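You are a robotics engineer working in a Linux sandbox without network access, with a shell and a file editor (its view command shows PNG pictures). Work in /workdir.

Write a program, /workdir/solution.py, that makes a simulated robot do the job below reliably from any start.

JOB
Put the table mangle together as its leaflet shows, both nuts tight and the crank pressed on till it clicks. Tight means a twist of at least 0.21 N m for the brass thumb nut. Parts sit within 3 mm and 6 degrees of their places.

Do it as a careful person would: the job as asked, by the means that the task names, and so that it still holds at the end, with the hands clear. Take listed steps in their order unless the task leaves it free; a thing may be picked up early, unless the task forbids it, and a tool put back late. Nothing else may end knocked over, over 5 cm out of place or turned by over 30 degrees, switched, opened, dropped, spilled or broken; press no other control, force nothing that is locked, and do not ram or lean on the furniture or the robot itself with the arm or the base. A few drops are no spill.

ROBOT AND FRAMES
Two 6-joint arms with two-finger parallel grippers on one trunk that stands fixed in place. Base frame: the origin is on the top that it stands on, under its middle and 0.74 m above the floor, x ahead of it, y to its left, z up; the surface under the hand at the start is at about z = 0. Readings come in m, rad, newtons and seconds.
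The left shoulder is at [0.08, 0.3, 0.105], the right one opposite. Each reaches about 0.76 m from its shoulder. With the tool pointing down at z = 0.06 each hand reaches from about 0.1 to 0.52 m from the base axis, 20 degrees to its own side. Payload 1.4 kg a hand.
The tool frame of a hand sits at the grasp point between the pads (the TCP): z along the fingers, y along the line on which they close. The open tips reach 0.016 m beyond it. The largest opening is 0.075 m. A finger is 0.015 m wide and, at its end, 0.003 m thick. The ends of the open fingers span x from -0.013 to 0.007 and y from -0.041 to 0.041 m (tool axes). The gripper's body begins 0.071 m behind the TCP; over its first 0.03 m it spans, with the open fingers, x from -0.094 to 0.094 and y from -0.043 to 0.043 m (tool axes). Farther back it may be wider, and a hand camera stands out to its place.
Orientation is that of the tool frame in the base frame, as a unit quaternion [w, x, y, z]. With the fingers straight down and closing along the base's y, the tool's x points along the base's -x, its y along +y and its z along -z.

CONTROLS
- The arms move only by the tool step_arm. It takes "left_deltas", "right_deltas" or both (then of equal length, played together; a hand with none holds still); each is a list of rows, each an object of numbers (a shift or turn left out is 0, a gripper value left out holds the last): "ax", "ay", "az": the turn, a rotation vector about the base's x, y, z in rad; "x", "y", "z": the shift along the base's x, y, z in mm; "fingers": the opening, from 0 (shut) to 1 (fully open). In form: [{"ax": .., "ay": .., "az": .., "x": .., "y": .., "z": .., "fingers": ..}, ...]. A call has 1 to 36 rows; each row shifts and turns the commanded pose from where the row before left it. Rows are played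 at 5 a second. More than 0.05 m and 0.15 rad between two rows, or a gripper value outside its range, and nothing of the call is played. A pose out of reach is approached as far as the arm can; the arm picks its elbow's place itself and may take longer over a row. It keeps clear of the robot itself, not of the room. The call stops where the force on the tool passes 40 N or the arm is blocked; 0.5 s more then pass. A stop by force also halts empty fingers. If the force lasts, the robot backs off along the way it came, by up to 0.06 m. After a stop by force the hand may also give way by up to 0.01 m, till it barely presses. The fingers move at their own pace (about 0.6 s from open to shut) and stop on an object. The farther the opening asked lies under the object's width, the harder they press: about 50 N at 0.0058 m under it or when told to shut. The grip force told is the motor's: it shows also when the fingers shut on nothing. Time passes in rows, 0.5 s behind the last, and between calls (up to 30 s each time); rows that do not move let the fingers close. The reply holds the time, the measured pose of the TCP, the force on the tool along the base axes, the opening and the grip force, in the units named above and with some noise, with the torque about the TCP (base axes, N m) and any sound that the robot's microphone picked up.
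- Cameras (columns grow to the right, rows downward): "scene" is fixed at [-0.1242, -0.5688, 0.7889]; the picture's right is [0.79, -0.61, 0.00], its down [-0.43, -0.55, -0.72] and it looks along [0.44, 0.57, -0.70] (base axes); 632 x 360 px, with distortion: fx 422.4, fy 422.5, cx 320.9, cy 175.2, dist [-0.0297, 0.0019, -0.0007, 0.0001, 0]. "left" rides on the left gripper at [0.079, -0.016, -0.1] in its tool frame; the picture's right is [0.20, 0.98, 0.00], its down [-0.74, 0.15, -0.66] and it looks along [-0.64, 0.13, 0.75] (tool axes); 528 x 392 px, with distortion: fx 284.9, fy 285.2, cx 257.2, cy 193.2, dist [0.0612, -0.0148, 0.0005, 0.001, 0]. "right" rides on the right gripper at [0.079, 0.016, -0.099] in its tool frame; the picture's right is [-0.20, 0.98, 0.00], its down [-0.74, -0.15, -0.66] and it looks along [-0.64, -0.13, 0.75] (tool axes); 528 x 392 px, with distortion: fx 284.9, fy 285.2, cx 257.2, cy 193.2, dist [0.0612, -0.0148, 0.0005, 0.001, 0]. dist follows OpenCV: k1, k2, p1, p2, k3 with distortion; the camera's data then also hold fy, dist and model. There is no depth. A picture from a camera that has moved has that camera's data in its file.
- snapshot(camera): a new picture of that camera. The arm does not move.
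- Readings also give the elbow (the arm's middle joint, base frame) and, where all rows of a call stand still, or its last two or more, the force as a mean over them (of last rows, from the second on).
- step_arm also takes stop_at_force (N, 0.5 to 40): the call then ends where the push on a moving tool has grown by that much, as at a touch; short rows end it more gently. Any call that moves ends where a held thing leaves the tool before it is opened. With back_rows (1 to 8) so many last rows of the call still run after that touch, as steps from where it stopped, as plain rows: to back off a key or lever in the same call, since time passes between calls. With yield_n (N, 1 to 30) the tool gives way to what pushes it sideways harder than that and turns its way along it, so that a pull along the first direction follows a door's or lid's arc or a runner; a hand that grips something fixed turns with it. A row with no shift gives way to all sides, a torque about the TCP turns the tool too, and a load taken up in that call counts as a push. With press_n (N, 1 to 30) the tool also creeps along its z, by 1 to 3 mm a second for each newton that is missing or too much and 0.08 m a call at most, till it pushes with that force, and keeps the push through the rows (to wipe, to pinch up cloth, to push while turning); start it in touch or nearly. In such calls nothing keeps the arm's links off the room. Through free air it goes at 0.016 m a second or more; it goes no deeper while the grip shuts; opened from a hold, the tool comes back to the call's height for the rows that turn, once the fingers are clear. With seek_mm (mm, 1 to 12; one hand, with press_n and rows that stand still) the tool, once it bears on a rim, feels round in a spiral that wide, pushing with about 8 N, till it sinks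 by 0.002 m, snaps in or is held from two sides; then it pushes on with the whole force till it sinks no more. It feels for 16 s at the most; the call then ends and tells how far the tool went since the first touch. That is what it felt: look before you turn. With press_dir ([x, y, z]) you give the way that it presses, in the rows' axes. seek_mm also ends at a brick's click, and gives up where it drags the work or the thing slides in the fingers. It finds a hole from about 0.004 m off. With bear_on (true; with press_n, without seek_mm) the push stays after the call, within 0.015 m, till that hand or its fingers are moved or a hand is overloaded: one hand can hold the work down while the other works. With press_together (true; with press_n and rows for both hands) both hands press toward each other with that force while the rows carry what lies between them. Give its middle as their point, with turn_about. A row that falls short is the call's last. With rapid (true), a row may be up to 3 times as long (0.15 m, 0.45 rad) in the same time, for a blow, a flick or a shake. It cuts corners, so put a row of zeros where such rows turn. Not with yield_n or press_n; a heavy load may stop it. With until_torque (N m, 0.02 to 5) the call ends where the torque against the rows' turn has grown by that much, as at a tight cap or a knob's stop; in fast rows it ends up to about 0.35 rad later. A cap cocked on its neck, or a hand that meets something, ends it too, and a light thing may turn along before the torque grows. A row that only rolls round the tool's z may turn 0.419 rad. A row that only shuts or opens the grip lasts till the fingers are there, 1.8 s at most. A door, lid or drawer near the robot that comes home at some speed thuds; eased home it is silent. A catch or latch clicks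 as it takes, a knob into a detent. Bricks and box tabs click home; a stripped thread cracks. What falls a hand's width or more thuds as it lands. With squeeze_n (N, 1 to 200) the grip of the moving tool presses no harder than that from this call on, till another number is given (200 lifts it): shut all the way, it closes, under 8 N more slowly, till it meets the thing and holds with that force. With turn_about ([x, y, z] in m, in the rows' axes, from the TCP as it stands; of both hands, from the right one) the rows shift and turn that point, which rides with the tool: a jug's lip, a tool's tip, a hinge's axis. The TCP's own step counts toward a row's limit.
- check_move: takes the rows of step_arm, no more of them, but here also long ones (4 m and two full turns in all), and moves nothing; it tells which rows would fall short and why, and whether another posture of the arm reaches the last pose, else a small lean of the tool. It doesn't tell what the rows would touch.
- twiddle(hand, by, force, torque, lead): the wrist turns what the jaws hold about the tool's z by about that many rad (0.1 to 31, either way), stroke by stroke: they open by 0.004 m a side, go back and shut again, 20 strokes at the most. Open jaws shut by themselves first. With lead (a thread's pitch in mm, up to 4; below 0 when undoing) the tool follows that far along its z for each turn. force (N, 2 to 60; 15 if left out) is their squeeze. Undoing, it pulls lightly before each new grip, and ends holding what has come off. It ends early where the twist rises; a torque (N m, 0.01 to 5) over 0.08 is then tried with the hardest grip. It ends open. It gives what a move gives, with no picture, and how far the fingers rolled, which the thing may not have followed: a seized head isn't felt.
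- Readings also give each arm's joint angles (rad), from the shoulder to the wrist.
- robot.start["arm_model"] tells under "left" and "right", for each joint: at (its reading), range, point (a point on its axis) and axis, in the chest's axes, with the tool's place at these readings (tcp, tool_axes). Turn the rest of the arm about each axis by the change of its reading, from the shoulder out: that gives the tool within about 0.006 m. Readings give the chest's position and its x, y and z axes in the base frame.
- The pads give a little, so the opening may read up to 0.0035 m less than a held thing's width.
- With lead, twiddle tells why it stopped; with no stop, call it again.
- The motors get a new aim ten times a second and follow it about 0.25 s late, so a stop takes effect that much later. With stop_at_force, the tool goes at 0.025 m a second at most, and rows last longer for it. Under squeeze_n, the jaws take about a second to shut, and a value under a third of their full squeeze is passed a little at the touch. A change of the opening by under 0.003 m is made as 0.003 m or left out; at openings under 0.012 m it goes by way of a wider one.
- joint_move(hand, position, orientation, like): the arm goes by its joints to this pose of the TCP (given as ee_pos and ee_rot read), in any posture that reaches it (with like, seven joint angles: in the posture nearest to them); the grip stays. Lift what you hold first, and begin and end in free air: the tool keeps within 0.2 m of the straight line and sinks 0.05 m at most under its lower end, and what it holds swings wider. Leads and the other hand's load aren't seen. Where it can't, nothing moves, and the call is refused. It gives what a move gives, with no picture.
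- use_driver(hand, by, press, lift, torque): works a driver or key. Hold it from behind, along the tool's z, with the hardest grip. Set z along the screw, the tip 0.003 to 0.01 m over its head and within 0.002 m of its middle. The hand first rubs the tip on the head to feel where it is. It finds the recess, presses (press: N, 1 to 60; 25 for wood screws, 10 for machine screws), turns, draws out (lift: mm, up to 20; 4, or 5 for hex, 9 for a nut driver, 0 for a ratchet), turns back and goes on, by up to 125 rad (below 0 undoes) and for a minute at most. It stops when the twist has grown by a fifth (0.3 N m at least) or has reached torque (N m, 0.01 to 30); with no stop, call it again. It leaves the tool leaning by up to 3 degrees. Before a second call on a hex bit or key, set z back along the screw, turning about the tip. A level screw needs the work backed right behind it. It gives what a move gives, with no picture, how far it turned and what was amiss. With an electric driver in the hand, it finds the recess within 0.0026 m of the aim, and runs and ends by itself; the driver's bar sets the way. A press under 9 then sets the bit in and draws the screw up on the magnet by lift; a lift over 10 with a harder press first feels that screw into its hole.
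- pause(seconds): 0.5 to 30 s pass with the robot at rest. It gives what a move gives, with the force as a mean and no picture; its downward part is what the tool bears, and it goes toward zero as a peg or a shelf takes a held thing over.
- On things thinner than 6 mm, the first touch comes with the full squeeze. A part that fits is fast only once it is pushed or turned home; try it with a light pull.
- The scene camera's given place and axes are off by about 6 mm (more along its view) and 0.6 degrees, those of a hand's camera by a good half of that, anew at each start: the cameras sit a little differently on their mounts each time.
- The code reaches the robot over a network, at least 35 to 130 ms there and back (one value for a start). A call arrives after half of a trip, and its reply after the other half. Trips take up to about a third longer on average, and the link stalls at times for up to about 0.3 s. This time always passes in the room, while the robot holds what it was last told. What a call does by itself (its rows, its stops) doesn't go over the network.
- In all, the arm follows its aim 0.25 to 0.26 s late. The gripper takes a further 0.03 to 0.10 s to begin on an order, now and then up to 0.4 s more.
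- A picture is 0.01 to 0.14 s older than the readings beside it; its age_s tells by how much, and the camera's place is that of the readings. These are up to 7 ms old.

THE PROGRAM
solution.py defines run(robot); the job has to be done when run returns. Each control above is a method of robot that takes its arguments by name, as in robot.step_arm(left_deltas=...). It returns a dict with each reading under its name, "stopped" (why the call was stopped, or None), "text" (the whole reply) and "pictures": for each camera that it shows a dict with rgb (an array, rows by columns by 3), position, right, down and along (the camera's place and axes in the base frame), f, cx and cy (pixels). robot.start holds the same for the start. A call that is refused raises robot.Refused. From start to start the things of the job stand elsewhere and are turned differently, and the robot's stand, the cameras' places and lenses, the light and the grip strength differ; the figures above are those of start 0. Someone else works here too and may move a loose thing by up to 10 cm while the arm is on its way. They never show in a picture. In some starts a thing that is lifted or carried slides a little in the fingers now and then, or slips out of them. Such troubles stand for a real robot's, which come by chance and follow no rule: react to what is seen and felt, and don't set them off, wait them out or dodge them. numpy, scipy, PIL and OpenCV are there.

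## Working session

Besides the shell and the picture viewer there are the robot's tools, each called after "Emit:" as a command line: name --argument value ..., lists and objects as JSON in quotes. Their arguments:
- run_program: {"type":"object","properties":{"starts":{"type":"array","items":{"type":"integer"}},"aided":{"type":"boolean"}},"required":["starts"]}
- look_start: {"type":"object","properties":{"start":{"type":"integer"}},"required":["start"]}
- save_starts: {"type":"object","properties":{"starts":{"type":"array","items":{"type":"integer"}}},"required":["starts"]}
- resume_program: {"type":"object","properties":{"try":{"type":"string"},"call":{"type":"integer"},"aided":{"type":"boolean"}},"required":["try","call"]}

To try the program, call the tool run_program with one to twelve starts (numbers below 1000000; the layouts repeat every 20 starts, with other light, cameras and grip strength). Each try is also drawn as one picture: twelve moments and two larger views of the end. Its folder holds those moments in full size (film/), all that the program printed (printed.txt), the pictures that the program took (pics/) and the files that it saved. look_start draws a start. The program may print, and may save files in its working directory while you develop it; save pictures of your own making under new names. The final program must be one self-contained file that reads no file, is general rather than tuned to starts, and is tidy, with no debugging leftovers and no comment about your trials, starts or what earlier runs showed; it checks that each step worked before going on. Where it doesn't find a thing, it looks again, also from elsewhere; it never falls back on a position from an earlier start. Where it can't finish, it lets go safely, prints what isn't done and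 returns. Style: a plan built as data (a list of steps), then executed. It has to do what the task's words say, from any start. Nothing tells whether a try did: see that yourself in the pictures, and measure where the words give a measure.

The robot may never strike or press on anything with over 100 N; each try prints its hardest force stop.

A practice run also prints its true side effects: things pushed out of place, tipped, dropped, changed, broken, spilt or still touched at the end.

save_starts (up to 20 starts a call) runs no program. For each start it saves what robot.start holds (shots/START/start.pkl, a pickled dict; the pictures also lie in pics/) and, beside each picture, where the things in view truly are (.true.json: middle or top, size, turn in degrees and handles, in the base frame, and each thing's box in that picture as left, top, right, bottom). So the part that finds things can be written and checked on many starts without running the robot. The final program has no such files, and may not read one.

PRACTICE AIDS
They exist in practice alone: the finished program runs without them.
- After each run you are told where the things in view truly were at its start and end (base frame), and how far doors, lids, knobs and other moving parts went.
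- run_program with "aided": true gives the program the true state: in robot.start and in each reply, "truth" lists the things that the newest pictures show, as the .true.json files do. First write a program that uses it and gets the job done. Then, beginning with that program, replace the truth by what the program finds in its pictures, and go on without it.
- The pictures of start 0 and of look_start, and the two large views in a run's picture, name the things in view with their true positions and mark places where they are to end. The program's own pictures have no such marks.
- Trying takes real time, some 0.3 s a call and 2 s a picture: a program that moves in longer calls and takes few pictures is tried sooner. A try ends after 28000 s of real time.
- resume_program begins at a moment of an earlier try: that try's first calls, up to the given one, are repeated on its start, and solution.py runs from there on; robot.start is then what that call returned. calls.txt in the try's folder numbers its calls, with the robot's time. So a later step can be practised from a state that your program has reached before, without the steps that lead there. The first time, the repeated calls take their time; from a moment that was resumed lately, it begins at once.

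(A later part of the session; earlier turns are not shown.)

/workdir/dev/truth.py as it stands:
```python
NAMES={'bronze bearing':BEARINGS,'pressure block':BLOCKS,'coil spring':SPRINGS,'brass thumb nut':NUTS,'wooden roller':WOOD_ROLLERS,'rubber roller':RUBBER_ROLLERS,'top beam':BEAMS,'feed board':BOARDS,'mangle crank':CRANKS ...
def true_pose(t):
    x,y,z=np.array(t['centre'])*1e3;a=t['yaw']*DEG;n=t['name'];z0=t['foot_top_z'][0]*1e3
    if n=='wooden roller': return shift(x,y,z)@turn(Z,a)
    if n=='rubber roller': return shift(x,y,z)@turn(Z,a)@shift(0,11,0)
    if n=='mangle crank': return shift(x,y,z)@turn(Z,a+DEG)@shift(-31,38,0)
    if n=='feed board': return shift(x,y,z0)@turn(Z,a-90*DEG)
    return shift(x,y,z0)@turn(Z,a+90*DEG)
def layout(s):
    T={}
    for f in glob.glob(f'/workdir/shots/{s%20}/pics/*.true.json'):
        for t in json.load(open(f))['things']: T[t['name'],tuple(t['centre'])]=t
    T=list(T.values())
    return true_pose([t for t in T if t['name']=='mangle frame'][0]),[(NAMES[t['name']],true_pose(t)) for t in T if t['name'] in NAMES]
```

```bash
cd /workdir; cat src/75_finding.py
```

```text
# ----------------------------------------------------------------------------
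# Finding parts
# ----------------------------------------------------------------------------

UNKNOWN = 0.3
LEVELS = (PILLAR_TOP + 10, SHELF_TOP + 8, BASE_TOP, 6.0)
LOOKALIKES = {BEARINGS: NUTS, NUTS: BEARINGS, WOOD_ROLLERS: BOARDS, BOARDS: WOOD_ROLLERS}
CONVINCING, LESS_CLEAR = 0.9, {FRAMES: 0.7, RUBBER_ROLLERS: 0.72, CRANKS: 0.75}
Sighting = namedtuple("Sighting", "worth kind pose")


def leaflet_zone(frame):
    """The space behind and to the left of the frame where the leaflet leans on its stand."""
    outline = ((85, 0), (175, 300), (400, 0), (400, 300))
    return Hull([(frame[0, 3] + x, frame[1, 3] + y, z) for x, z in outline for y in (200, 750)], "")


def within_reach(points):
    spans = [np.linalg.norm(points[..., :2] - arm_base(hand)[:2, 3], axis=-1) for hand in SIDE]
    nearest = np.minimum(*spans)
    return (nearest > 55) & (nearest < 620) & (points[..., 0] > 15) & (points[..., 0] < 620)


@lru_cache(maxsize=None)
def probes(kind, rest):
    """Points on a lying part that show its colour, and points in the air just round it."""
    solid, pose, generator = kind.solid, kind.rests[rest], np.random.default_rng(0)
    coloured = [piece.distance(solid.surface) for piece in solid.pieces if piece.colour not in ("steel", "hole", "handle")]
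    inside = generator.choice(solid.surface[np.min(coloured, 0) < 0.1], 90)
    gap = np.clip(0.12 * kind.size, 5, 14)
    cloud = generator.uniform(solid.corners.min(0) - 2 * gap, solid.corners.max(0) + 2 * gap, (20000, 3))
    halo = cloud[(np.abs(solid.distance(cloud) - gap) < 0.3 * gap) & (apply(pose, cloud)[:, 2] > 0)]
    return apply(pose, inside), apply(pose, generator.choice(halo, 130))


def match_colour(shot, camera, evidence, kind, rest, seeds):
    """The pose near some seeds in which a lying part best fills a patch of colour; also how full and how clearly."""
    generator, (inside, halo) = np.random.default_rng(0), probes(kind, rest)
    x, y, z = np.vstack([inside, halo]).T
    scatter = np.array([0.12 * kind.size, 0.12 * kind.size, 0, 0.3])
    places = np.c_[generator.choice(seeds, 600), generator.uniform(-math.pi, math.pi, 600)]
    places += scatter * generator.normal(size=places.shape)
    for _ in range(6):
        cos, sin = np.cos(places[:, 3:]), np.sin(places[:, 3:])
        points = places[:, None, :3] + np.stack([cos * x - sin * y, sin * x + cos * y, 0 * cos + z], -1)
        values = sample(evidence, shot.project(apply(inverse(camera), points)))
        full = values[:, :len(inside)].mean(1)
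        contrast = full - values[:, len(inside):].mean(1)
        order = np.argsort(-contrast - 0.3 * full)[:12]
        best, scatter = places[order], 0.6 * scatter
        places = np.vstack([best, np.repeat(best, 15, 0) + scatter * generator.normal(size=(180, 4))])
    return shift(*best[0, :3]) @ turn(Z, best[0, 3]) @ kind.rests[rest], full[order[0]], contrast[order[0]]


class Finder(Station):
    """Looks the table over for parts whose places are not known."""

    def __init__(self, robot, kinds):
        super().__init__(robot, kinds)
        self.ground = Ground(Shot(robot.start["pictures"]["scene"], on_hand=False))
        self.rest = Body("roller rest", REST, np.eye(4))
        self.mirages = []

    def evidence(self, shot, colour, known):
        """How much each pixel speaks for a new thing of a colour, given the colours of the known things in view."""
        masked = (known != "") & ~np.isin(known, list({"green", "wood"} - {colour}))
        masked = cv2.dilate(cv2.resize(masked.astype(np.uint8), shot.size, interpolation=cv2.INTER_NEAREST), np.ones((7, 7)))
        return np.where((masked > 0) | (shot.margin < 3), np.float32(UNKNOWN), shot.mask(colour))

    def floor_under(self, kind, eye, ray):
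        """The height of what a part that shows along a ray would lie on."""
        for level in LEVELS if kind.size < 100 else ():
            point = eye + ray * (level + kind.size / 3 - eye[2]) / ray[2]
            below = np.array([*point[:2], level - 0.3])
            if level < eye[2] and any(thing.solid.distance(apply(inverse(thing.placed()), below)) < 0 for thing in self.things):
                return level
        if kind in ROLLERS and self.rest not in self.things:
            return CRADLE_Z - 22
        return 0.0 if kind is FRAMES else 2.0

    def guesses(self, shot, camera, evidence, kind, near):
        """Poses in which a kind of part would explain a patch of its colour, each with a bonus."""
        solid = cv2.morphologyEx((evidence > 0.5).astype(np.uint8), cv2.MORPH_OPEN, np.ones((3, 3)))
        count, labels = cv2.connectedComponents(cv2.dilate(solid, np.ones((3, 3))))
        eye, extents = camera[:3, 3], np.sort(np.ptp(kind.solid.corners, axis=0))
        for label in range(1, count):
            pixels = np.argwhere((labels == label) & (solid > 0))[:, ::-1]
            rays = shot.rays(pixels[::len(pixels) // 200 + 1]) @ camera[:3, :3].T
            rays = rays[rays[:, 2] < -0.3]
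            if not len(rays):
                continue
            floor = self.floor_under(kind, eye, rays.mean(0))
            seeds = eye + rays * (floor + min(extents[0] / 2, 22) - eye[2]) / rays[:, 2:]
            seeds[:, 2] = floor
            seeds = seeds[near(seeds)]
            distance = np.linalg.norm(seeds.mean(0) - eye) if len(seeds) else np.inf
            share = len(pixels) * (distance / shot.focal[0]) ** 2 / (extents[1] * extents[2])
            if distance > (520 if kind.size < 100 else 800) or not 0.08 < share < 8:
                continue
            matches = [match_colour(shot, camera, evidence, kind, rest, seeds) for rest in range(len(kind.rests))]
            for rest, (pose, full, contrast) in enumerate(matches):
                self.matched(kind, rest, pose, full, contrast)
                if full > 0.5 and contrast > max(0.15, 0.7 * max(match[2] for match in matches)):
                    yield pose, 0.5 * contrast + 0.06 * (rest == 0)

    def cradles(self):
        """The poses that a roller can have on the rest."""
        return [self.rest.placed() @ shift(side * CRADLE_X, 0, CRADLE_Z) for side in BOTH if self.rest in self.things]

    def clashes(self, kind, pose):
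        """Would a part in this pose lie within a known thing?"""
        points, middle = apply(pose, kind.load), apply(pose, kind.middle)
        depths = [thing.solid.distance(apply(inverse(thing.placed()), points)) for thing in self.things if thing is not self.rest]
        return any((depth < 0).mean() > 0.2 for depth in depths) or self.zones[0].distance(middle) < -20

    def refuted(self, kind, pose):
        """How often a closer look has not shown such a part here."""
        return sum(other is kind and np.linalg.norm(apply(pose, kind.middle) - point) < 15 for other, point in self.mirages)

    def try_pose(self, shot, camera, kind, pose, others):
        """Fit a lying part to the edges near a guess; returns the share of its edges found and the better pose."""
        middle = shift(*apply(pose, kind.middle))
        tilt, rise = (2.5, 7) if kind is FRAMES else (0.7, min(2.5, kind.size / 60))
        sigma = sigmas((2 + kind.size / 40, 2 + kind.size / 40, rise), (tilt, tilt, 2 + 200 / kind.size))

        def moved(values):
            return middle @ motion(values) @ inverse(middle) @ pose

        fit = fit_edges(shot, lambda v: [(kind.solid, inverse(camera) @ moved(v))], np.diag(sigma ** 2), others)
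        ray = middle[:3, 3] + fit.values[:3] - camera[:3, 3]
        better = moved(np.r_[fit.values[:3] - ray * fit.values[2] / min(ray[2], -60), 0, 0, fit.values[5]])
        seen = apply(inverse(camera) @ better, kind.load)
        shown = (shot.shows(seen) & unblocked(others, seen)).mean()
        return fit.support * min(1.0, fit.count / (25 + kind.size / 3), shown / (0.8 if kind.size < 250 else 0.6)), better

    def try_both_ways(self, shot, camera, kind, pose, others):
        """The same for a part that may also lie the other way round; in doubt it faces as it is to be fitted."""
        support, pose = self.try_pose(shot, camera, kind, pose, others)
        middle = shift(*apply(pose, (kind.solid.pieces[0].corners.mean(0) if kind in ROLLERS else kind.middle)))
        twin = middle @ turn(Z, math.pi) @ inverse(middle) @ pose
        if apart(kind.nearest(twin, pose), pose)[1] < 0.3:
            return support, pose
        both = [self.try_pose(shot, camera, kind, each, others) for each in (pose, twin)]
        return max(both, key=lambda tried: tried[0] + 0.02 * tried[1][0, 0])

    def sightings(self, arm, shot, kinds, near=within_reach, expected=()):
        """The new parts of some kinds that a picture shows, best first; one that looks alike may win instead."""
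        camera, others = arm.camera.placed(), self.in_sight(arm)
        grid = np.stack(np.meshgrid(np.arange(2, shot.size[0], 4), np.arange(2, shot.size[1], 4)), -1)
        known = cast_all(others, shot.rays(grid.reshape(-1, 2)))[1].reshape(grid.shape[:2])
        found = []
        for kind in dict.fromkeys([*kinds, *(LOOKALIKES.get(kind, kind) for kind in kinds)]):
            guesses = list(self.guesses(shot, camera, self.evidence(shot, kind.colour, known), kind, near))
            guesses += [(pose, 0.42) for pose in self.cradles() if kind in ROLLERS and near(pose[:3, 3])]
            guesses += [(pose, 0.36) for pose in expected if kind in kinds]
            for pose, bonus in guesses:
                if not self.clashes(kind, pose):
                    support, better = self.try_both_ways(shot, camera, kind, pose, others)
                    self.tried(kind, better, support, bonus)
                    worth = support + bonus - 0.1 * self.refuted(kind, better)
                    if support > FRAME_FIT and worth > LESS_CLEAR.get(kind, CONVINCING):
                        found.append(Sighting(worth, kind, better))
        chosen = []
        for sighting in sorted(found, key=lambda sighting: -sighting.worth):
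            points = apply(sighting.pose, sighting.kind.load)
            if all(other.kind.solid.distance(apply(inverse(other.pose), points)).min() > -1.5 for other in chosen):
                chosen.append(sighting)
        return [sighting for sighting in chosen if sighting.kind in kinds]

    def find_rest(self, arm, shot):
        """Make out the rest under the rubber roller, with the wooden one beside it."""
        for roller in [thing.placed() for thing in self.things if thing.solid is RUBBER_ROLLER]:
            guesses = [shift(*roller[:2, 3]) @ turn(Z, heading(roller) + angle) @ shift(-CRADLE_X) for angle in (0, math.pi)]
            support, pose = max((self.try_pose(shot, arm.camera.placed(), LADEN_RESTS, guess, self.in_sight(arm))
                                 for guess in guesses), key=lambda tried: tried[0])
            self.tried(LADEN_RESTS, pose, support, 0)
            if support > REST_FIT:
                self.rest.local = pose
                self.things.append(self.rest)

    def adopt(self, arm, shot, part, pose):
        """Take a sighting for a part, if measuring it bears that out."""
        sigma = sigmas((15, 15, 0.05), (0.02, 0.02, 4)) if part is self.frame else sigmas((3, 3, 2.2), (0.4, 0.4, 3))
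        self.suppose(part, None, pose, sigma)
        if self.measure(arm, shot, part):
            self.things.append(part)
            self.belief.widen(part, 0.04 * part.straying())

    def scan(self, weights, reach):
        """Take a camera to where it sees the most of the weighted cells, and lower their weights; returns its arm."""
        generator, cells = np.random.default_rng(int(weights.sum())), Ground.cells.reshape(-1, 3) + 10 * Z
        points = generator.choice(cells, 300, p=weights.ravel() / weights.sum())
        spans = cdist(points, points)
        heavy = (spans < 0.35 * reach).sum(1).argmax()
        arm = self.nearer_arm(points[heavy])
        targets = [points[heavy], *generator.choice(points[spans[heavy] < 0.4 * reach], 4)]
        joints = np.vstack([viewpoints(arm, target, (0.6 * reach, 0.8 * reach)) for target in targets])

        def quality(rays):
            distance = np.linalg.norm(rays, axis=-1)
            return np.clip((rays[..., 2] / distance - 0.4) / 0.3, 0, 1) / (1 + (distance / reach) ** 6)

        def worth(_, eyes, shown):
            return 12 * (shown * quality(eyes[:, None] - points)).mean(1)

        self.park(self.other(arm))
        self.take_view(arm, generator.permutation(joints)[:1500], points, worth, self.things)
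        camera = arm.camera.placed()
        seen = apply(inverse(camera), cells)
        shown = unhidden(arm.name, seen) & unblocked(self.in_sight(arm), seen)
        spared = np.where(np.linalg.norm(cells - points[heavy], axis=1) < 0.25 * reach, 0.7, 1.0)
        weights *= (spared * (1 - 0.85 * shown * quality(camera[:3, 3] - cells))).reshape(weights.shape)
        return arm

    def nearer_arm(self, point):
        return self.arms["left" if point[1] > 0 else "right"]

    def search(self, parts, weights, views, reach=420.0):
        """Look from one place after another till the parts are found; tells whether all of them were."""
        weights = weights * within_reach(Ground.cells) * (self.zones[0].distance(Ground.cells) > 0)
        for _ in range(views):
            arm = self.scan(weights, reach)
            shot = self.snapshot(arm)
            if self.frame in self.things:
                self.measure(arm, shot, self.frame)
            for first in (True, False):
                missing = [part for part in parts if part not in self.things and (part.kind is RUBBER_ROLLERS) == first]
                for sighting in self.sightings(arm, shot, [part.kind for part in missing]) if missing else ():
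                    for part in [part for part in missing if part.kind is sighting.kind and part not in self.things][:1]:
                        self.adopt(arm, shot, part, sighting.pose)
                if first and self.rest not in self.things:
                    self.find_rest(arm, shot)
            if all(part in self.things for part in parts):
                return True
        return False

    def fold_arms(self):
        """Raise the hands up and back from wherever they are, and find how the cameras sit."""
        for arm in self.arms.values():
            if arm.placed()[2, 3] < STUD_TOP + 60:
                lifts = arm.joints + np.array([(0, -0.2, -0.1, 0, 0, 0), (0, -0.45, -0.1, -0.1, 0, 0)])
                self.play(arm, joint_path(arm, arm.joints, [*lifts, PARKED[arm.name]]))
            self.calibrate_camera(arm)

    def find_frame(self):
        """Look for the frame from high above the near part of the table."""
        self.zones = [box((500, 900), (-900, 900), (0, 400), ""), box((220, 900), (-900, 900), (60, STUD_TOP + 20), "")]
        if not self.search([self.frame], nearness(400 * X, 170), 14, reach=600):
            raise Trouble("the frame is not to be seen")
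        if math.cos(heading(self.frame.local)) < 0:
            self.suppose(self.frame, None, self.frame.local @ turn(Z, math.pi), sigmas((10, 10, 0.05), (0.02, 0.02, 2)))
        self.zones = [leaflet_zone(self.frame.local)]

    def survey(self):
        self.search(self.parts, np.where(self.ground.covered, 1.0, 0.15) * nearness(self.frame.middle, 380), 14)

    def locate(self, part):
        """Make sure from close by where and how a loose part lies, and search for it if it is gone."""
        for _ in range(4):
            if part not in self.things:
                weights = nearness(part.middle, 80) * part.local[:3, 3].any() + np.where(self.ground.bare, 0.002, 0.01)
                if not self.search([part], weights, 14):
                    break
            arm, middle = self.nearer_arm(part.middle), part.middle
            self.park(self.other(arm))
            if not self.view(arm, part):
                arm = self.other(arm)
                self.park(self.other(arm))
                self.view(arm, part)
            shot = self.snapshot(arm)
            self.measure(arm, shot, self.frame)
            self.things.remove(part)
            found = self.sightings(arm, shot, [part.kind], lambda points: np.linalg.norm(points - middle, axis=-1) < 150,
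                                   [part.placed()])
            if found:
                self.adopt(arm, shot, part, found[0].pose)
            if part not in self.things:
                self.mirages.append((part.kind, middle))
            elif np.linalg.norm(part.middle - middle) < 20:
                return
        raise Trouble(f"the {part.name} is not to be found")
```

```bash
cd /workdir; cat src/80_handling.py
```

```text
# ----------------------------------------------------------------------------
# Handling parts
# ----------------------------------------------------------------------------

SLIDING = sigmas((1.5, 0.1, 1.5), (0.2, 2.5, 0.2))
Errand = namedtuple("Errand", "part seat hand index")
PECKS = [(0, 0), (0, 0), (1, 0), (-1, 0), (0, 1), (0, -1), (1, 1), (-1, -1), (1, -1), (-1, 1)]


def seated_doubt(seat):
    return sigmas(0.7 + 2.8 * np.abs(seat.out), (2, 2 + 6 * abs(seat.out[1]), 2))


def sits(part, seat):
    """Is a part as near to its seat as the eye can tell? It cannot be too deep, and a crank may swing."""
    home = part.kind.nearest(seat.pose, part.local)
    off = apply(part.local, part.kind.middle) - apply(home, part.kind.middle)
    if part.kind is CRANKS:
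        return (part.local - home)[:3, 3] @ seat.out < 9 and part.local[1, 1] > math.cos(12 * DEG)
    return off @ seat.out < 3.2 and np.linalg.norm(np.cross(off, seat.out)) < 3.2 and apart(part.local, home)[1] < 6.5 * DEG


class Fitter(Finder):
    """Picks parts up, passes them on and puts them into their seats."""

    errand = None

    def pick(self, part, hold):
        arm, grasp, kind = hold.arm, hold.grasp, part.kind
        self.park(self.other(arm))
        self.travel(arm, hold.joints[-1], grasp.width + OPENING)

        def tool(height):
            return shift(z=height) @ kind.nearest(part.placed(), hold.pose) @ grasp.tool

        arm.escape = arm.placed()
        for height in (22, 3, 0):
            seen = self.look(arm, part)
            distance, angle = apart(tool(0), hold.pose @ grasp.tool)
            if (not seen and height > 0) or distance > 10 or angle > 15 * DEG:
                raise Trouble(f"the {part.name} is not where it was")
            self.straight(arm, tool(height))
        self.settle(arm, tool(0), 0.7)
        part.local = kind.nearest(part.placed(), hold.pose)
        self.grip(arm, part, grasp)
        self.shift_weight(arm, kind.weight)
        self.straight(arm, shift(z=LIFT) @ arm.placed(), 5)
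        arm.escape = None
        self.check_load(arm)

    def grip(self, arm, part, grasp):
        """Shut the fingers on a part, which turns and moves into the middle between the pads."""
        self.set_fingers(arm, 0, squeeze_n=part.kind.squeeze)
        if not -4.5 < arm.gap - grasp.width < 2.5:
            self.set_fingers(arm, max(arm.gap + 6, grasp.width + OPENING))
            raise Trouble(f"the fingers did not close on the {part.name} as they should")
        off = as_motion(relative(arm, part) @ grasp.tool) * (1, 0, 1, 0, 1, 0)
        self.suppose(part, arm, motion(off) @ inverse(grasp.tool), sigmas((1.5, 0.25, 1.5), (0.6, 3, 0.6)))
        arm.load, arm.grasp = part, grasp

    def shift_weight(self, arm, weight):
        """Take a load's weight on or off, without moving the tool."""
        point, change = apply(arm.load.local, arm.load.kind.middle), weight - arm.weight
        arm.bear(weight, point)
        if abs(change) > 1:
            leads = np.outer(np.linspace(-0.75, 0, 4), arm.lead(arm.joints, change * Z, point))
            self.play(arm, [arm.joints] * 4, free=False, leads=leads)

    def check_load(self, arm):
        if arm.gap < arm.grasp.width - 5:
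            raise Dropped(f"the {arm.load.name} has slipped out")
        self.belief.widen(arm.load, arm.load.wobble(SLIDING))
        self.look(arm, arm.load)

    def release(self, arm, parent, pose, sigma, opening=7):
        self.shift_weight(arm, 0)
        part, arm.load = arm.load, None
        self.set_fingers(arm, arm.gap + opening)
        self.suppose(part, parent, pose, sigma)

    def seating(self, hold, seat, distance):
        """The tool's pose that has the held part at a distance from its seat, leaning no more than it must."""
        arm, frame = hold.arm, self.frame.placed()
        chosen, most, onward = seat.attitudes[hold.attitude]
        grip = inverse(frame @ chosen) @ hold.pose
        grip = arm.load.kind.nearest(np.eye(4), grip) @ inverse(arm.load.local)
        ahead = frame @ shift(*distance * seat.out)
        for pose, cost, _ in seat.attitudes:
            if cost < most and not len(onward):
                joints = arm.solve(ahead @ pose @ grip)
                if arm.room(joints) > 0.025 and self.space(arm).clearance(joints, arm.gap) > 1.5:
                    return ahead @ pose @ grip
        return ahead @ chosen @ grip

    def work_in(self, arm, tool, out):
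        """Push the tool toward a pose, circling once if it sticks; tells how far it is still short of it."""
        u, v = across(out)
        self.straight(arm, tool, 2, free=False)
        self.note('work', arm, tool)
        if (arm.placed() - tool)[:3, 3] @ out > 3:
            angles = np.linspace(0, 4 * math.pi, 17)[1:]
            steps = [3.5 * math.sin(angle / 4) * (math.cos(angle) * u + math.sin(angle) * v) for angle in angles]
            self.play(arm, arm.solve(np.array([shift(*step) @ tool for step in steps])), free=False)
            self.note('work', arm, tool)
        return (arm.placed() - tool)[:3, 3] @ out

    def enter(self, hold, seat):
        """Bring the held part into its seat; returns the arms that have it in sight."""
        arm, part, out = hold.arm, hold.arm.load, self.frame.placed()[:3, :3] @ seat.out
        self.travel(arm, arm.solve(self.seating(hold, seat, seat.hover)))
        arm.escape = arm.placed()
        self.check_load(arm)
        high = min(seat.entry + 12, seat.hover)
        self.straight(arm, self.seating(hold, seat, high))
        self.look(arm, part)
        coming = [arm.solve(self.seating(hold, seat, distance)) for distance in spread(seat.release, seat.hover, 35)]
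        watchers = [arm, self.other(arm)] if self.view(self.other(arm), part, coming=coming) else [arm]
        bumps = 0
        for aside in PECKS:
            if arm.room(arm.solve(self.seating(hold, seat, seat.entry))) < 0.01:
                raise Trouble(f"the {part.name} has turned too far in the fingers")
            for distance in (high, seat.entry + 5):
                self.straight(arm, self.seating(hold, seat, distance))
                for watcher in watchers:
                    self.look(watcher, part)
            offset = shift(*seat.play * np.dot(aside, across(out)))
            above = offset @ self.seating(hold, seat, seat.entry + 3)
            self.straight(arm, above)
            self.settle(arm, above, 0.7, 3, out)
            self.note('above', arm, above)
            if (arm.placed() - above)[:3, 3] @ out > 6:
                bumps += 1
                if bumps > 1:
                    break
                self.belief.widen(part, part.straying())
                continue
            for distance in spread(seat.entry - 6, min(seat.release, seat.entry - 6), 12):
                short = self.work_in(arm, offset @ self.seating(hold, seat, distance), out)
                if short > 3:
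                    break
            if distance + short < seat.enough + 1:
                return watchers
            self.belief.widen(part, part.wobble(SLIDING))
        raise Trouble(f"the {part.name} does not go in")

    def let_down(self, arm, seat):
        """Lower a crank that is on its shaft by the handle, which turns between the pads, till it hangs."""
        frame, start = self.frame.placed(), arm.placed()
        angle = as_motion(inverse(seat.pose) @ relative(self.frame, arm.load))[4]
        arc = np.array([apply(frame @ seat.pose @ turn(Y, step), HANDLE) for step in spread(angle, 0, 4 * DEG)])
        tools = np.array([shift(*step) @ start for step in arc - arc[0] + 2 * frame[:3, 1]])
        self.set_fingers(arm, 0, squeeze_n=6)
        self.play(arm, arm.solve(tools), free=False)
        self.note('down', arm, tools[-1])

    def insert(self, hold, seat):
        """Put the held part into its seat and let go; tells whether it was then seen."""
        arm, part = hold.arm, hold.arm.load
        self.clicks = 0
        watchers = self.enter(hold, seat)
        for watcher in watchers:
            self.look(watcher, part)
        self.save_rel('in', part)
        if len(seat.attitudes[hold.attitude].onward):
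            self.let_down(arm, seat)
            away = arm.placed() @ shift(z=-45)
        else:
            away = self.seating(hold, seat, max(seat.hover, seat.release + 30))
            away = away if arm.room(arm.solve(away)) > 0.02 else self.seating(hold, seat, seat.hover)
        self.release(arm, self.frame, part.kind.nearest(seat.pose, relative(self.frame, part)), seated_doubt(seat))
        part.seat = seat
        self.straight(arm, away)
        arm.escape = None
        return any([self.look(watcher, part) for watcher in watchers])

    def confirm(self, part, seen):
        """Make sure by eye that a part sits in its seat; one that does not counts as loose again."""
        seat, taken, amiss = part.seat, {hand: [] for hand in SIDE}, []
        nearer = self.nearer_arm(apply(self.frame.placed(), seat.pose[:3, 3]) - 0.5 * self.frame.local[:3, 3])
        for arm in (None, nearer, self.other(nearer), nearer, self.other(nearer)):
            if arm is not None:
                self.suppose(part, self.frame, part.kind.nearest(seat.pose, part.local), seated_doubt(seat))
                self.park(self.other(arm))
                seen = self.inspect(arm, part, taken[arm.name])
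                taken[arm.name].append(arm.joints)
            self.save_rel('seat %s' % seen, part)
            if seen and sits(part, seat):
                self.suppose(part, self.frame, part.kind.nearest(seat.pose, part.local), sigmas(0.7, 1))
                return
            if seen:
                amiss.append(part.placed())
            if len(amiss) == 3:
                break
        part.seat = None
        self.suppose(part, None, amiss[-1] if amiss else part.placed(), sigmas(2, 3))
        if not amiss:
            self.things.remove(part)
        raise Trouble(f"the {part.name} does not sit in its place")

    def put_down(self, arm, hold):
        part = arm.load

        def tool(height):
            return shift(z=height) @ hold.pose @ inverse(part.local)

        self.travel(arm, arm.solve(tool(LIFT)))
        arm.escape = arm.placed()
        self.check_load(arm)
        self.straight(arm, tool(6))
        self.settle(arm, tool(4), 0.8)
        self.straight(arm, tool(-2), 2, free=False)
        self.release(arm, None, hold.pose, sigmas((1.5, 1.5, 0.4), (0.2, 0.2, 2)), 12)
        self.straight(arm, shift(z=LIFT) @ arm.placed())
        arm.escape = None
        self.look(arm, part)

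    def holder(self, part):
        """The number of the arm that holds a part and that of the grasp most like the present one, or None."""
        for hand, arm in enumerate(self.arms.values()):
            if arm.load is part:
                gaps = np.array([apart(tool, inverse(part.local)) for tool in part.kind.tools])
                return hand, int((gaps @ (1, 40)).argmin())
        return None

    def plan_moves(self, part, seat):
        """The first pair of holds on a part's cheapest way to its seat, and whether that pair gets it there."""
        kind, count, held = part.kind, len(part.kind.grasps), self.holder(part)
        spaces = [self.space(arm, (part,), parked=True) for arm in self.arms.values()]
        picks = [{} if held else lifting_holds(space, kind, part.placed()) for space in spaces]
        if held:
            picks[held[0]][held[1]] = Hold(0.0, part.parent, None, None, None)
        places = [seating_holds(space, kind, self.frame.placed(), seat) for space in spaces]
        first, last = (np.concatenate([hold_costs(kind, found) for found in ends]) + part.setbacks.ravel()
                       for ends in (picks, places))
        cost, grasps, stops = cheapest_chain(first, [], last)
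        if cost > (UNFIT - 1 if kind in ROLLERS else 1.7):
            poses, between = self.resting_places(part, spaces[0])
            checked = {}
            while True:
                cost, grasps, stops = cheapest_chain(first, between, last)
                open_ends = {(stop, grasp // count) for k, stop in enumerate(stops) for grasp in grasps[k:k + 2]} - set(checked)
                if not open_ends:
                    break
                for stop, hand in open_ends:
                    row = between[stop, hand * count:(hand + 1) * count]
                    checked[stop, hand] = lifting_holds(spaces[hand], kind, poses[stop], np.flatnonzero(row < UNFIT))
                    row[:] = np.maximum(row, hold_costs(kind, checked[stop, hand]))
        if cost >= UNFIT:
            raise Trouble(f"no way to bring the {part.name} to its place")
        hand, index = divmod(grasps[0], count)
        self.planned(cost, grasps, stops, count, stops and poses, picks[hand][index], places[grasps[-1] // count][grasps[-1] % count])
        self.errand = Errand(part, seat, hand, index)
        return picks[hand][index], (checked[stops[0], hand] if stops else places[hand])[index], not stops

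    def resting_places(self, part, space):
        """Poses in which a part can be put down to be taken anew, and the rough cost of each grasp there."""
        kind, spots, level = part.kind, self.free_spots(), bottom(part.kind, part.placed())
        if kind in ROLLERS:
            turned = np.array([pose @ shift(z=-22) for pose in self.cradles() if not self.clashes(kind, pose)]).reshape(-1, 4, 4)
            return turned @ kind.rests[0], np.hstack([rough_costs(arm, kind, kind.rests[0], turned) for arm in self.arms.values()])
        if part.parent is None and level < 8:
            spots = np.vstack([spots, (*part.middle[:2], level)])
        upright = part.parent is None and kind.rests[0][2, :3] @ part.placed()[2, :3] > 0.9
        poses, costs = [], []
        for rest in kind.rests[:1 if upright else 3]:
            turned = np.array([shift(*spot) @ turn(Z, angle) for spot in spots for angle in kind.headings(rest, 22.5)])
            points = apply(turned @ rest, kind.load)
            free = space.tree.query(points + 22 * Z, distance_upper_bound=30)[0].min(1) > 18
            if kind.size > 50:
                free &= (self.ground.flat_at(points) | (turned[:, 2, 3:] > 1)).all(1)
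            poses += list(turned[free] @ rest)
            detours = np.linalg.norm(turned[free, :3, 3] - part.middle, axis=1, keepdims=True) / 3000
            costs.append(detours + np.hstack([rough_costs(arm, kind, rest, turned[free]) for arm in self.arms.values()]))
        return poses, np.vstack(costs)

    def free_spots(self):
        """Points on the bare table, the roller rest and the frame's base where a small thing can stand."""
        return np.vstack([self.ground.spots(), apply(self.rest.placed(), [(0, y, 6) for y in (-60, 0, 60)]),
                          apply(self.frame.placed(), [(0, 0, BASE_TOP)])])

    def bring(self, part, seat):
        """Get a part into a hand that can put it into its seat; returns the hold there."""
        if self.holder(part) is None:
            self.locate(part)
        for _ in range(5):
            pick, place, final = self.plan_moves(part, seat)
            if pick.arm.load is None:
                self.pick(part, pick)
            if final:
                return place
            self.put_down(pick.arm, place)
            self.errand = None
        raise Trouble("too many moves")

    def fit(self, kind, seat):
        """Put a part of a kind into a seat."""
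        def fitness(part):
            span = np.linalg.norm(part.middle - apply(self.frame.placed(), seat.pose[:3, 3]))
            return part.seat is not seat, self.holder(part) is None, part not in self.things, span

        part = min((part for part in self.parts if part.kind is kind and part.seat in (None, seat)), key=fitness)
        self.confirm(part, part.seat is None and self.insert(self.bring(part, seat), seat))
        self.errand = None

    def recover(self, dropped):
        """After a trouble: take stock of what the hands hold, and back them out into free air."""
        for arm in self.arms.values():
            part = arm.load
            if part is not None and (dropped or arm.gap < arm.grasp.width - 5):
                arm.load = None
                arm.bear(0.0, np.zeros(3))
                self.lose(part)
                self.set_fingers(arm, arm.grasp.width + 6)
            if arm.escape is not None:
                escape, arm.escape = arm.escape, None
                if arm.load is None and arm.gap > 3:
                    self.set_fingers(arm, arm.gap + 5)
                self.straight(arm, escape, free=False)
            self.unwedge(arm)
        if self.errand is not None:
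            part, _, hand, index = self.errand
            gaps = np.array([apart(tool, part.kind.tools[index]) for tool in part.kind.tools])
            part.setbacks[hand] += 0.35 * np.exp(-gaps @ (0.1, 5))
            if self.holder(part) and part.setbacks[hand, index] > 0.6:
                self.set_aside(part.parent)

    def unwedge(self, arm):
        """Raise a hand that has no room to move off in."""
        space, raised = self.space(arm), shift(z=25) @ arm.placed()
        if space.clearance(arm.joints, arm.gap, arm.burden) < 2 and arm.room(arm.solve(raised)) > 0.02:
            before, after = space.clearance(np.array([arm.joints, arm.solve(raised)]), arm.gap)
            if after >= min(before, 5):
                self.straight(arm, raised, 4, free=False)

    def lose(self, part):
        """A part has fallen: into its seat if it was right over it, else to somewhere below."""
        pose, seat = relative(self.frame, part), self.errand.seat
        if np.linalg.norm(np.cross((pose - seat.pose)[:3, 3], seat.out)) < 8:
            self.suppose(part, self.frame, part.kind.nearest(seat.pose, pose), seated_doubt(seat))
            part.seat = seat
        else:
            self.suppose(part, None, part.placed(), sigmas(20, 20))
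            self.things.remove(part)

    def set_aside(self, arm):
        """Put down what a hand holds, wherever there is room."""
        part, (hand, index) = arm.load, self.holder(arm.load)
        space = self.space(arm)
        poses, costs = self.resting_places(part, space)
        for stop in np.argsort(costs[:, hand * len(part.kind.grasps) + index])[:20]:
            for hold in lifting_holds(space, part.kind, poses[stop], [index]).values():
                return self.put_down(arm, hold)
        raise Trouble(f"no room to put the {part.name} down")

    def withdraw(self):
        """Empty the hands and take them away from the work."""
        for arm in self.arms.values():
            if arm.load is not None:
                self.set_aside(arm)
        for arm in self.arms.values():
            with suppress(Blocked):
                self.park(arm)
        for arm in self.arms.values():
            self.park(arm)
```

```bash
cd /workdir; cat src/85_fastening.py src/90_plan.py dev/main.py dev/harness.py
```

```text
# ----------------------------------------------------------------------------
# Screwing nuts down and pressing the crank on
# ----------------------------------------------------------------------------

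NUT_PINCH = 14.0
FINGERTIP = np.array([4.0, 0, 13.5])
NUT_GAP, LIGHT_SQUEEZE, FIRM_SQUEEZE = 40.0, 12.0, 30.0
TIGHT_TWIST = 0.25
BACKING, HARDEST_PUSH = 12.0, 36.0
BEARING_STEP = 5 * DEG
Stroke = namedtuple("Stroke", "worth arm tool start sweep")


class Assembler(Fitter):
    def best_stroke(self, nut, seat):
        """The longest clockwise sweep round a stud that a hand can make at all the nut's heights."""
        bearings = np.arange(0, -2 * math.pi, -BEARING_STEP)
        turns = np.array([turn(Z, bearing) for bearing in bearings])
        axes = [self.frame.placed() @ seat.pose @ shift(z=height) for height in (TIGHT_Z - THREAD_Z, 5)]
        strokes = []
        for arm in self.arms.values():
            space = self.space(arm, (nut,), parked=True)
            for tilt in np.arange(-70, 71, 10) * DEG:
                tool = shift(z=NUT_PINCH) @ turn(Y, math.pi + tilt) @ shift(z=-PAD)
                joints = np.array([arm.solve(axis @ turns @ tool) for axis in axes])
                good = (arm.room(joints).min(0) > 0.08) & (np.abs(joints[..., 4]).max(0) < 1.15)
                if good.any():
                    good[good] = space.clearance(joints[:, good].reshape(-1, 6), 40).reshape(2, -1).min(0) > 2.5
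                for first in np.flatnonzero(good & ~np.roll(good, 1)):
                    sweep = (np.roll(good, -first).argmin() - 1) * BEARING_STEP
                    spare = max(0.0, sweep - 2.6) / 2
                    strokes.append(Stroke(min(sweep, 2.6) - 0.3 * abs(tilt), arm, tool, bearings[first] - spare, sweep - 2 * spare))
        if not strokes:
            raise Trouble("the nut is out of reach")
        return max(strokes, key=lambda stroke: stroke.worth)

    def on_nut(self, nut, seat, stroke, bearing, lift=0.0):
        height = relative(self.frame, nut)[2, 3] + lift
        return self.frame.placed() @ shift(*seat.pose[:2, 3], height) @ turn(Z, bearing) @ stroke.tool

    def twist(self, arm, nut):
        """The torque against a clockwise turn of the nut, in N m."""
        lever = (arm.placed() - nut.placed())[:3, 3] / 1000
        return arm.torque[2] + np.cross(lever, arm.force)[2]

    def sweep(self, nut, seat, stroke, start, end, lift, **options):
        tools = [self.on_nut(nut, seat, stroke, bearing, lift) for bearing in spread(start, end, 0.12)[1:]]
        self.play(stroke.arm, stroke.arm.solve(np.array(tools)), **options)

    def tighten(self, seat):
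        """Run a nut down its stud stroke by stroke, and turn it firmly till it stands the twist."""
        nut = next(part for part in self.parts if part.seat is seat)
        stroke = self.best_stroke(nut, seat)
        arm, end = stroke.arm, stroke.start - stroke.sweep
        self.park(self.other(arm))
        self.travel(arm, arm.solve(self.on_nut(nut, seat, stroke, stroke.start, 30)), NUT_GAP)
        arm.escape = arm.placed()
        self.look(arm, nut)
        self.straight(arm, self.on_nut(nut, seat, stroke, stroke.start), 4)
        free, squeeze, tight = [0.1], LIGHT_SQUEEZE, False
        for count in range(int(14 * math.pi / stroke.sweep) + 14):
            self.belief.widen(nut, nut.wobble(sigmas((0, 0, 0.4), 0)))
            self.look(arm, nut)
            self.settle(arm, self.on_nut(nut, seat, stroke, stroke.start), 0.8, 3)
            height = relative(self.frame, nut)[2, 3]
            if height < TIGHT_Z + 0.7 or count * stroke.sweep > 13 * math.pi:
                squeeze = min(max(FIRM_SQUEEZE, squeeze + 2), 45)
            self.set_fingers(arm, 0, squeeze_n=squeeze)
            if abs(arm.gap - 27.2) > 2.5:
                raise Trouble("the fingers did not close on the nut as they should")
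            marks, twists = np.linspace(stroke.start, end, 3 if squeeze == LIGHT_SQUEEZE else 9), []
            for last, bearing in zip(marks, marks[1:]):
                self.sweep(nut, seat, stroke, last, bearing, -1.5, free=False)
                twists.append(self.twist(arm, nut))
                tight = squeeze > LIGHT_SQUEEZE and twists[-1] > np.median(free) + TIGHT_TWIST
                if tight:
                    break
            self.note('k%d z %.1f sq %d twist %s' % (count, height, squeeze, np.round(twists, 2)), arm, arm.placed())
            free += twists * (squeeze == LIGHT_SQUEEZE)
            self.set_fingers(arm, NUT_GAP)
            if tight:
                break
            self.sweep(nut, seat, stroke, bearing, stroke.start, 0)
        self.look(arm, nut)
        self.straight(arm, self.on_nut(nut, seat, stroke, bearing, 14))
        self.sweep(nut, seat, stroke, bearing, stroke.start, 14)
        self.straight(arm, arm.escape)
        arm.escape = None
        if not tight or relative(self.frame, nut)[2, 3] > TIGHT_Z + 2.5:
            raise Trouble("the nut is not down and tight")

    def best_poke(self, arm, point, way):
        """The tool's pose for pushing at a point along a way with the shut fingertips."""
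        level = shift(*point)
        level[:3, :3] = np.array([*across(way), way]).T
        tools = np.array([level @ turn(Z, bearing) @ turn(X, lean) @ turn(Z, roll) @ shift(*-FINGERTIP)
                          for bearing in np.arange(0, 360, 20) * DEG for lean in np.arange(5, 56, 10) * DEG
                          for roll in np.arange(0, 360, 20) * DEG])
        joints = np.array([arm.solve(shift(*-back * way) @ tools) for back in (8, 30, -12)])
        rows = np.flatnonzero(arm.room(joints).min(0) > 0.12)
        leads = np.array([arm.lead(joints[0, row], 30 * way, FINGERTIP) for row in rows]).reshape(-1, 6)
        costs = np.linalg.norm(leads, axis=1) + (arm.room(joints[0, rows] + leads) < 0.05)
        rows, costs = rows[np.argsort(costs)[:80]], np.sort(costs)[:80]
        clear = self.space(arm, parked=True).clearance(joints[:2, rows].reshape(-1, 6), 0).reshape(2, -1).min(0) > 2.5
        if not clear.any():
            raise Blocked("no way to push there")
        return tools[rows[clear][0]]

    def touch(self, arm, body, point, way):
        """Set the shut fingertips against a point of a body; returns the tool's pose there."""
        tool = self.best_poke(arm, apply(body.placed(), point), way)
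        self.travel(arm, arm.solve(shift(*-30 * way) @ tool), 0)
        arm.escape = arm.placed()
        for back in (14, 6):
            self.look(arm, body)
            tool = shift(*apply(body.placed(), point) - apply(tool, FINGERTIP)) @ tool
            self.settle(arm, shift(*-back * way) @ tool, loose=way)
        self.straight(arm, tool, 2, free=False)
        return tool

    def push(self, arm, tool, way, start, end):
        """Change the force of fingertips that rest on something, in N."""
        joints = arm.solve(tool)
        leads = np.array([arm.lead(joints, force * way, FINGERTIP) for force in np.linspace(start, end, 5)[1:]])
        self.play(arm, [joints] * len(leads), free=False, leads=leads)

    def press_crank(self, seat):
        """Press the crank on till it clicks, while the other hand holds the frame against the push."""
        crank, way = next(part for part in self.parts if part.seat is seat), self.frame.placed()[:3, 1]
        left, right, backing = self.arms["left"], self.arms["right"], None
        if self.clicks:
            return
        self.park(right)
        with suppress(Blocked):
            backing = self.touch(left, self.frame, (-20, 135.6, 90), -way)
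        if backing is None:
            self.park(left)
        tool = aim = self.touch(right, crank, -24 * Y, way)
        if backing is not None:
            self.push(left, backing, -way, 0, BACKING)
            self.note('back', left, backing)
        for force in spread(0, HARDEST_PUSH, 4)[1:]:
            self.push(right, aim, way, force - 4, force)
            self.note('push %d' % force, right, tool)
            off = apply(right.placed() - tool, FINGERTIP)
            if self.clicks or off @ way > 14:
                break
            aim = shift(*-0.7 * (off - (off @ way) * way)) @ aim
        self.push(right, tool, way, force, 0)
        if backing is not None:
            self.push(left, backing, -way, BACKING, 0)
        self.recover(False)
        self.belief.widen(self.frame, self.frame.straying())
        self.belief.widen(crank, crank.wobble(seated_doubt(seat)))
        self.look(right, crank)
        self.save_rel('pressed', crank)
        if not self.clicks:
            raise Trouble("the crank has not clicked")


# ----------------------------------------------------------------------------
# The plan
# ----------------------------------------------------------------------------

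ATTEMPTS = 7
RIGHT, LEFT, FRONT, REAR = -1, 1, -1, 1
Step = namedtuple("Step", "title action arguments", defaults=((),))


def fitting(title, kind, seat):
    return Step("fit the " + title, Assembler.fit, (kind, seat))


def build_plan():
    """The steps in the leaflet's order."""
    nuts, crank = {"right": nut_seat(RIGHT), "left": nut_seat(LEFT)}, crank_seat()
    return [
        Step("fold the arms back", Assembler.fold_arms),
        Step("find the frame", Assembler.find_frame),
        Step("take the measure of the arms", Assembler.calibrate_arms),
        Step("find the parts", Assembler.survey),
        fitting("right bearing", BEARINGS, bearing_seat(RIGHT)),
        fitting("left bearing", BEARINGS, bearing_seat(LEFT)),
        fitting("wooden roller", WOOD_ROLLERS, roller_seat(WOOD_Z)),
        fitting("rubber roller", RUBBER_ROLLERS, roller_seat(RUBBER_Z)),
        fitting("right pressure block", BLOCKS, block_seat(RIGHT)),
        fitting("left pressure block", BLOCKS, block_seat(LEFT)),
        fitting("right spring", SPRINGS, spring_seat(RIGHT)),
        fitting("left spring", SPRINGS, spring_seat(LEFT)),
        fitting("top beam", BEAMS, beam_seat()),
        *[fitting(side + " nut", NUTS, seat) for side, seat in nuts.items()],
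        *[Step(f"tighten the {side} nut", Assembler.tighten, (seat,)) for side, seat in nuts.items()],
        fitting("front feed board", BOARDS, board_seat(FRONT)),
        fitting("rear feed board", BOARDS, board_seat(REAR)),
        fitting("crank", CRANKS, crank),
        Step("press the crank on", Assembler.press_crank, (crank,)),
    ]


def carry_out(assembler, step):
    """Try a step till it has worked; tells whether it did."""
    dropped = None
    for _ in range(ATTEMPTS):
        try:
            if dropped is not None:
                assembler.recover(dropped)
            step.action(assembler, *step.arguments)
            return True
        except (Trouble, ValueError, np.linalg.LinAlgError) as trouble:
            print(f"{step.title}: {trouble}")
            dropped = isinstance(trouble, Dropped)
    with suppress(Trouble):
        assembler.recover(dropped)
    return False


def run(robot):
    plan = build_plan()
    assembler = Assembler(robot, [step.arguments[0] for step in plan if step.action is Assembler.fit])
    while plan and carry_out(assembler, plan[0]):
        plan.pop(0)
    carry_out(assembler, Step("take the hands away", Assembler.withdraw))
    print("Not done: " + "; ".join(step.title for step in plan) if plan else "The mangle is put together.")
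class J(Dev,Assembler): pass
def run(robot):
    j=J(Counted(robot),PARTS) if not RESUME else J.__new__(J);first=0
    if RESUME: j.robot=Counted(robot);j.restore(RESUME[0]);first=RESUME[1];PATCH(j)
    import builtins
    def say(*a): log('TROUBLE #%d'%j.robot.n,*a,'\n',traceback.format_exc(limit=-3));builtins.print('#%d'%j.robot.n,*a)
    globals()['print']=lambda *a,**k:builtins.print(*a,**k) if k else say(*a)
    try:
        for k,step in enumerate(PLAN[:LAST]):
            if k<first: continue
            log('STEP',k,step.title,'#%d t%.0f'%(j.robot.n,j.robot.clock))
            if not carry_out(j,step): builtins.print('FAILED',step.title);break
            j.save(str(k+1))
            if k==3: r=j.against_truth(start_number());log(r);builtins.print(*r,sep='; ')
        else: builtins.print('DONE')
        carry_out(j,Step('withdraw',Assembler.withdraw))
    except Exception: log(traceback.format_exc());builtins.print('CRASH',traceback.format_exc(limit=-1))
    j.report()
RESUME=None;LAST=99
def PATCH(j): pass

# ---- development harness ----
import pickle,os,time,json,glob,traceback,types
np.set_printoptions(precision=2,suppress=True,linewidth=170)
LOG=open('log.txt','w')
def log(*a): print(*a,file=LOG,flush=True)
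exec(open('/workdir/dev/truth.py').read())
class Counted:
    def __init__(s,robot,n=0): s.robot,s.n,s.start,s.Refused,s.clock,s.last=robot,n,robot.start,robot.Refused,0,None
    def __getattr__(s,name):
        def f(**kw):
            r=getattr(s.robot,name)(**kw);s.n+=1;s.clock=r.get('clock',s.clock);s.last=r
            extra=[l for l in r['text'].split('\n') if not l.startswith(('left_','right_','clock','chest','taken','left joints','right joints'))]
            if extra and name!='check_move': log('   #%d t%.0f'%(s.n,s.clock),'SAYS',extra)
            return r
        return f
def short(T): v=as_motion(T);return '%s %s'%(np.round(v[:3],1),np.round(v[3:]/DEG,1))
class Dev:
    def note(s,tag,arm,tool):
        a=arm.placed();log('  #%d t%.0f'%(s.robot.n,s.robot.clock),tag,arm.name,'off',np.round(a[:3,3]-tool[:3,3],1),np.round(Rotation.from_matrix(a[:3,:3]@tool[:3,:3].T).as_rotvec()/DEG,1),'F',arm.force,'gap %.1f W %.2f'%(arm.gap,arm.weight))
    def save_rel(s,tag,part): log('  REL',tag,part.name,short(relative(s.frame,part)))
    def play(s,arm,path,*a,**k):
        super().play(arm,path,*a,**k);q=np.atleast_2d(path)[-1];T=link_poses(arm.parent.local,q)[-1]
        log('      play #%d'%s.robot.n,arm.name[0],len(np.atleast_2d(path)),'off',np.round(arm.placed()[:3,3]-T[:3,3],1),'dq',(arm.joints-q)/DEG,'push',arm.push.astype(int),'c',arm.bias/DEG,'w',arm.band/DEG,'F',arm.force,'W %.2f'%arm.weight)
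        with open('stiff.txt','a') as f: print(arm.name,*solve_joints(arm_base(arm.name),arm.aim),*arm.motors(s.robot.last),*arm.force,*arm.torque,file=f)
    def snapshot(s,arm):
        shot=super().snapshot(arm);shot.n=s.robot.n;shot.pic=s.robot.last['pictures'][arm.name];return shot
    def noted(s,arm,shot,body,before,fit):
        if fit.count:
            log('    #%d'%shot.n,arm.name[0],body.name,'sup %.2f n %d'%(fit.support,fit.count),'fit',short(motion(fit.values)),'d %.0f'%np.linalg.norm(before[:3,3]))
            os.makedirs('fits',exist_ok=True)
            sid=lambda so:([k for k,v in globals().items() if v is so]+[float(2*so.pieces[0].corners[0,1]+1.6) if isinstance(so.pieces[0],Hull) else 0])[0]
            pickle.dump(dict(solid=sid(body.solid),before=before,pose=before@motion(fit.values),others=[(sid(so),T) for so,T in s.in_sight(arm,body)],sup=fit.support,camera=arm.camera.placed(),hand=arm.name),open('fits/%d_%s.pkl'%(shot.n,body.name.split()[-1]),'wb'))
            if not os.path.exists('fits/%d.pic'%shot.n): pickle.dump(shot.pic,open('fits/%d.pic'%shot.n,'wb'))
    def report(s):
        for t in s.things: log('   thing',t.name,short(relative(s.frame,t)) if getattr(t,'seat',None) else short(t.placed()))
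        for a in s.arms.values(): log('   arm',a.name,a.error[:6]/DEG,short(inverse(arm_base(a.name))@a.parent.local),'mount',short(inverse(camera_mount(a.name))@a.camera.local))
    def save(s,tag):
        names={id(v):k for k,v in globals().items() if isinstance(v,(Solid,Kind,type)) and (not isinstance(v,type) or v.__module__==Arm.__module__ or v in(Attitude,Grasp,Hold,Errand))};names.update({id(st.arguments[-1]):k for k,st in enumerate(PLAN) if st.arguments})
        class P(pickle.Pickler):
            def persistent_id(p,o): return 'robot' if o is s.robot else names.get(id(o))
        with open('ck_%s.pkl'%tag,'wb') as f: P(f).dump((s.robot.n,s.__dict__))
        log('CHECKPOINT',tag,'call',s.robot.n,'t %.0f'%s.robot.clock)
    def restore(s,path):
        class U(pickle.Unpickler):
            def persistent_load(u,k): return s.robot if k=='robot' else PLAN[k].arguments[-1] if isinstance(k,int) else globals()[k]
        n,d=U(open(path,'rb')).load();s.__dict__.update(d);s.robot.n=n
    def from_truth(s,start):
        F,parts=layout(start);s.zones=[leaflet_zone(F)];s.suppose(s.frame,None,F,sigmas((1,1,.05),(.02,.02,.7)));s.things=[s.frame]
        for k,T in parts:
            p=[p for p in s.parts if p.kind is k and p not in s.things][0];s.suppose(p,None,T,sigmas((2,2,1),(.3,.3,2)));s.things.append(p)
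        a,b=[t.local for t in s.things[1:] if t.kind.axis[1]];R=a.copy();R[:3,3]=(a[:3,3]+b[:3,3])/2*(1,1,0);s.rest.local=R;s.things.append(s.rest)
    def strayed(s,body,fit): log('    STRAYED',body.name,'%.2f'%fit.support,short(motion(fit.values)))
    def matched(s,kind,rest,pose,full,contrast):
        if full>.4: log('       match',kind.name,rest,short(pose),'full %.2f contrast %.2f'%(full,contrast))
    def tried(s,kind,pose,support,bonus): log('       tried',kind.name,short(pose),'sup %.2f bonus %.2f'%(support,bonus))
    def sightings(s,arm,shot,kinds,*a):
        if hasattr(shot,'n'):
            os.makedirs('scans',exist_ok=True)
            pickle.dump(dict(pic=shot.pic,hand=arm.name,camera=arm.camera.placed(),link={h:a.link for h,a in s.arms.items()},arms={h:(a.error,a.parent.local,a.camera.local,a.gap) for h,a in s.arms.items()},things=[(t.name,t.placed()) for t in s.things]),open('scans/%d_%d.pkl'%(shot.n,len(glob.glob('scans/%d_*'%shot.n))),'wb'))
        t=time.process_time();r=super().sightings(arm,shot,kinds,*a)
        log('   SIGHT #%d'%getattr(shot,'n',0),arm.name,'%.1fs'%(time.process_time()-t),[(x.kind.name,'%.2f'%x.worth,tuple(int(v) for v in x.pose[:3,3])) for x in r]);return r
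    def against_truth(s,start):
        F,parts=layout(start);G=min((s.frame.placed(),s.frame.placed()@turn(Z,math.pi)),key=lambda T:apart(T,F)[1]);out=['frame %.0f/%.1f'%(apart(G,F)[0],apart(G,F)[1]/DEG)]
        for p in s.parts:
            if p not in s.things: out.append('MISSING '+p.name);continue
            if p.seat: continue
            P=F@inverse(G)@p.placed();e=[apart(P,p.kind.nearest(T,P)) for k,T in parts if k is p.kind]
            d,a=min(e) if e else (0,0);log('   TRUTH',p.name,'%.1f %.1f'%(d,a/DEG),short(P))
            if d>6 or a>8*DEG: out.append('%s %.0f/%.0f'%(p.name,d,a/DEG))
        return out
PLAN=build_plan();PARTS=[st.arguments[0] for st in PLAN if st.action is Assembler.fit]
def start_number(): return int(os.getcwd().split('start')[-1].split('_')[0])
def _planned(s,cost,grasps,stops,count,poses,pick,place):
    tilt=lambda h:'held' if h.pose is None else '%.0f/%.2f'%(np.degrees(np.arccos(-(h.pose@h.grasp.tool)[2,2])),h.arm.room(h.joints).min())
    s.last_plan='%.1f %s %s w%.0f pick %s seat %s'%(cost,''.join('LR'[g//count] for g in grasps),[tuple(int(v) for v in poses[k][:3,3]) for k in stops],place.grasp.width,tilt(pick),tilt(place));s.last_place=place;log('  PLAN',s.last_plan)
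Dev.planned=_planned
```

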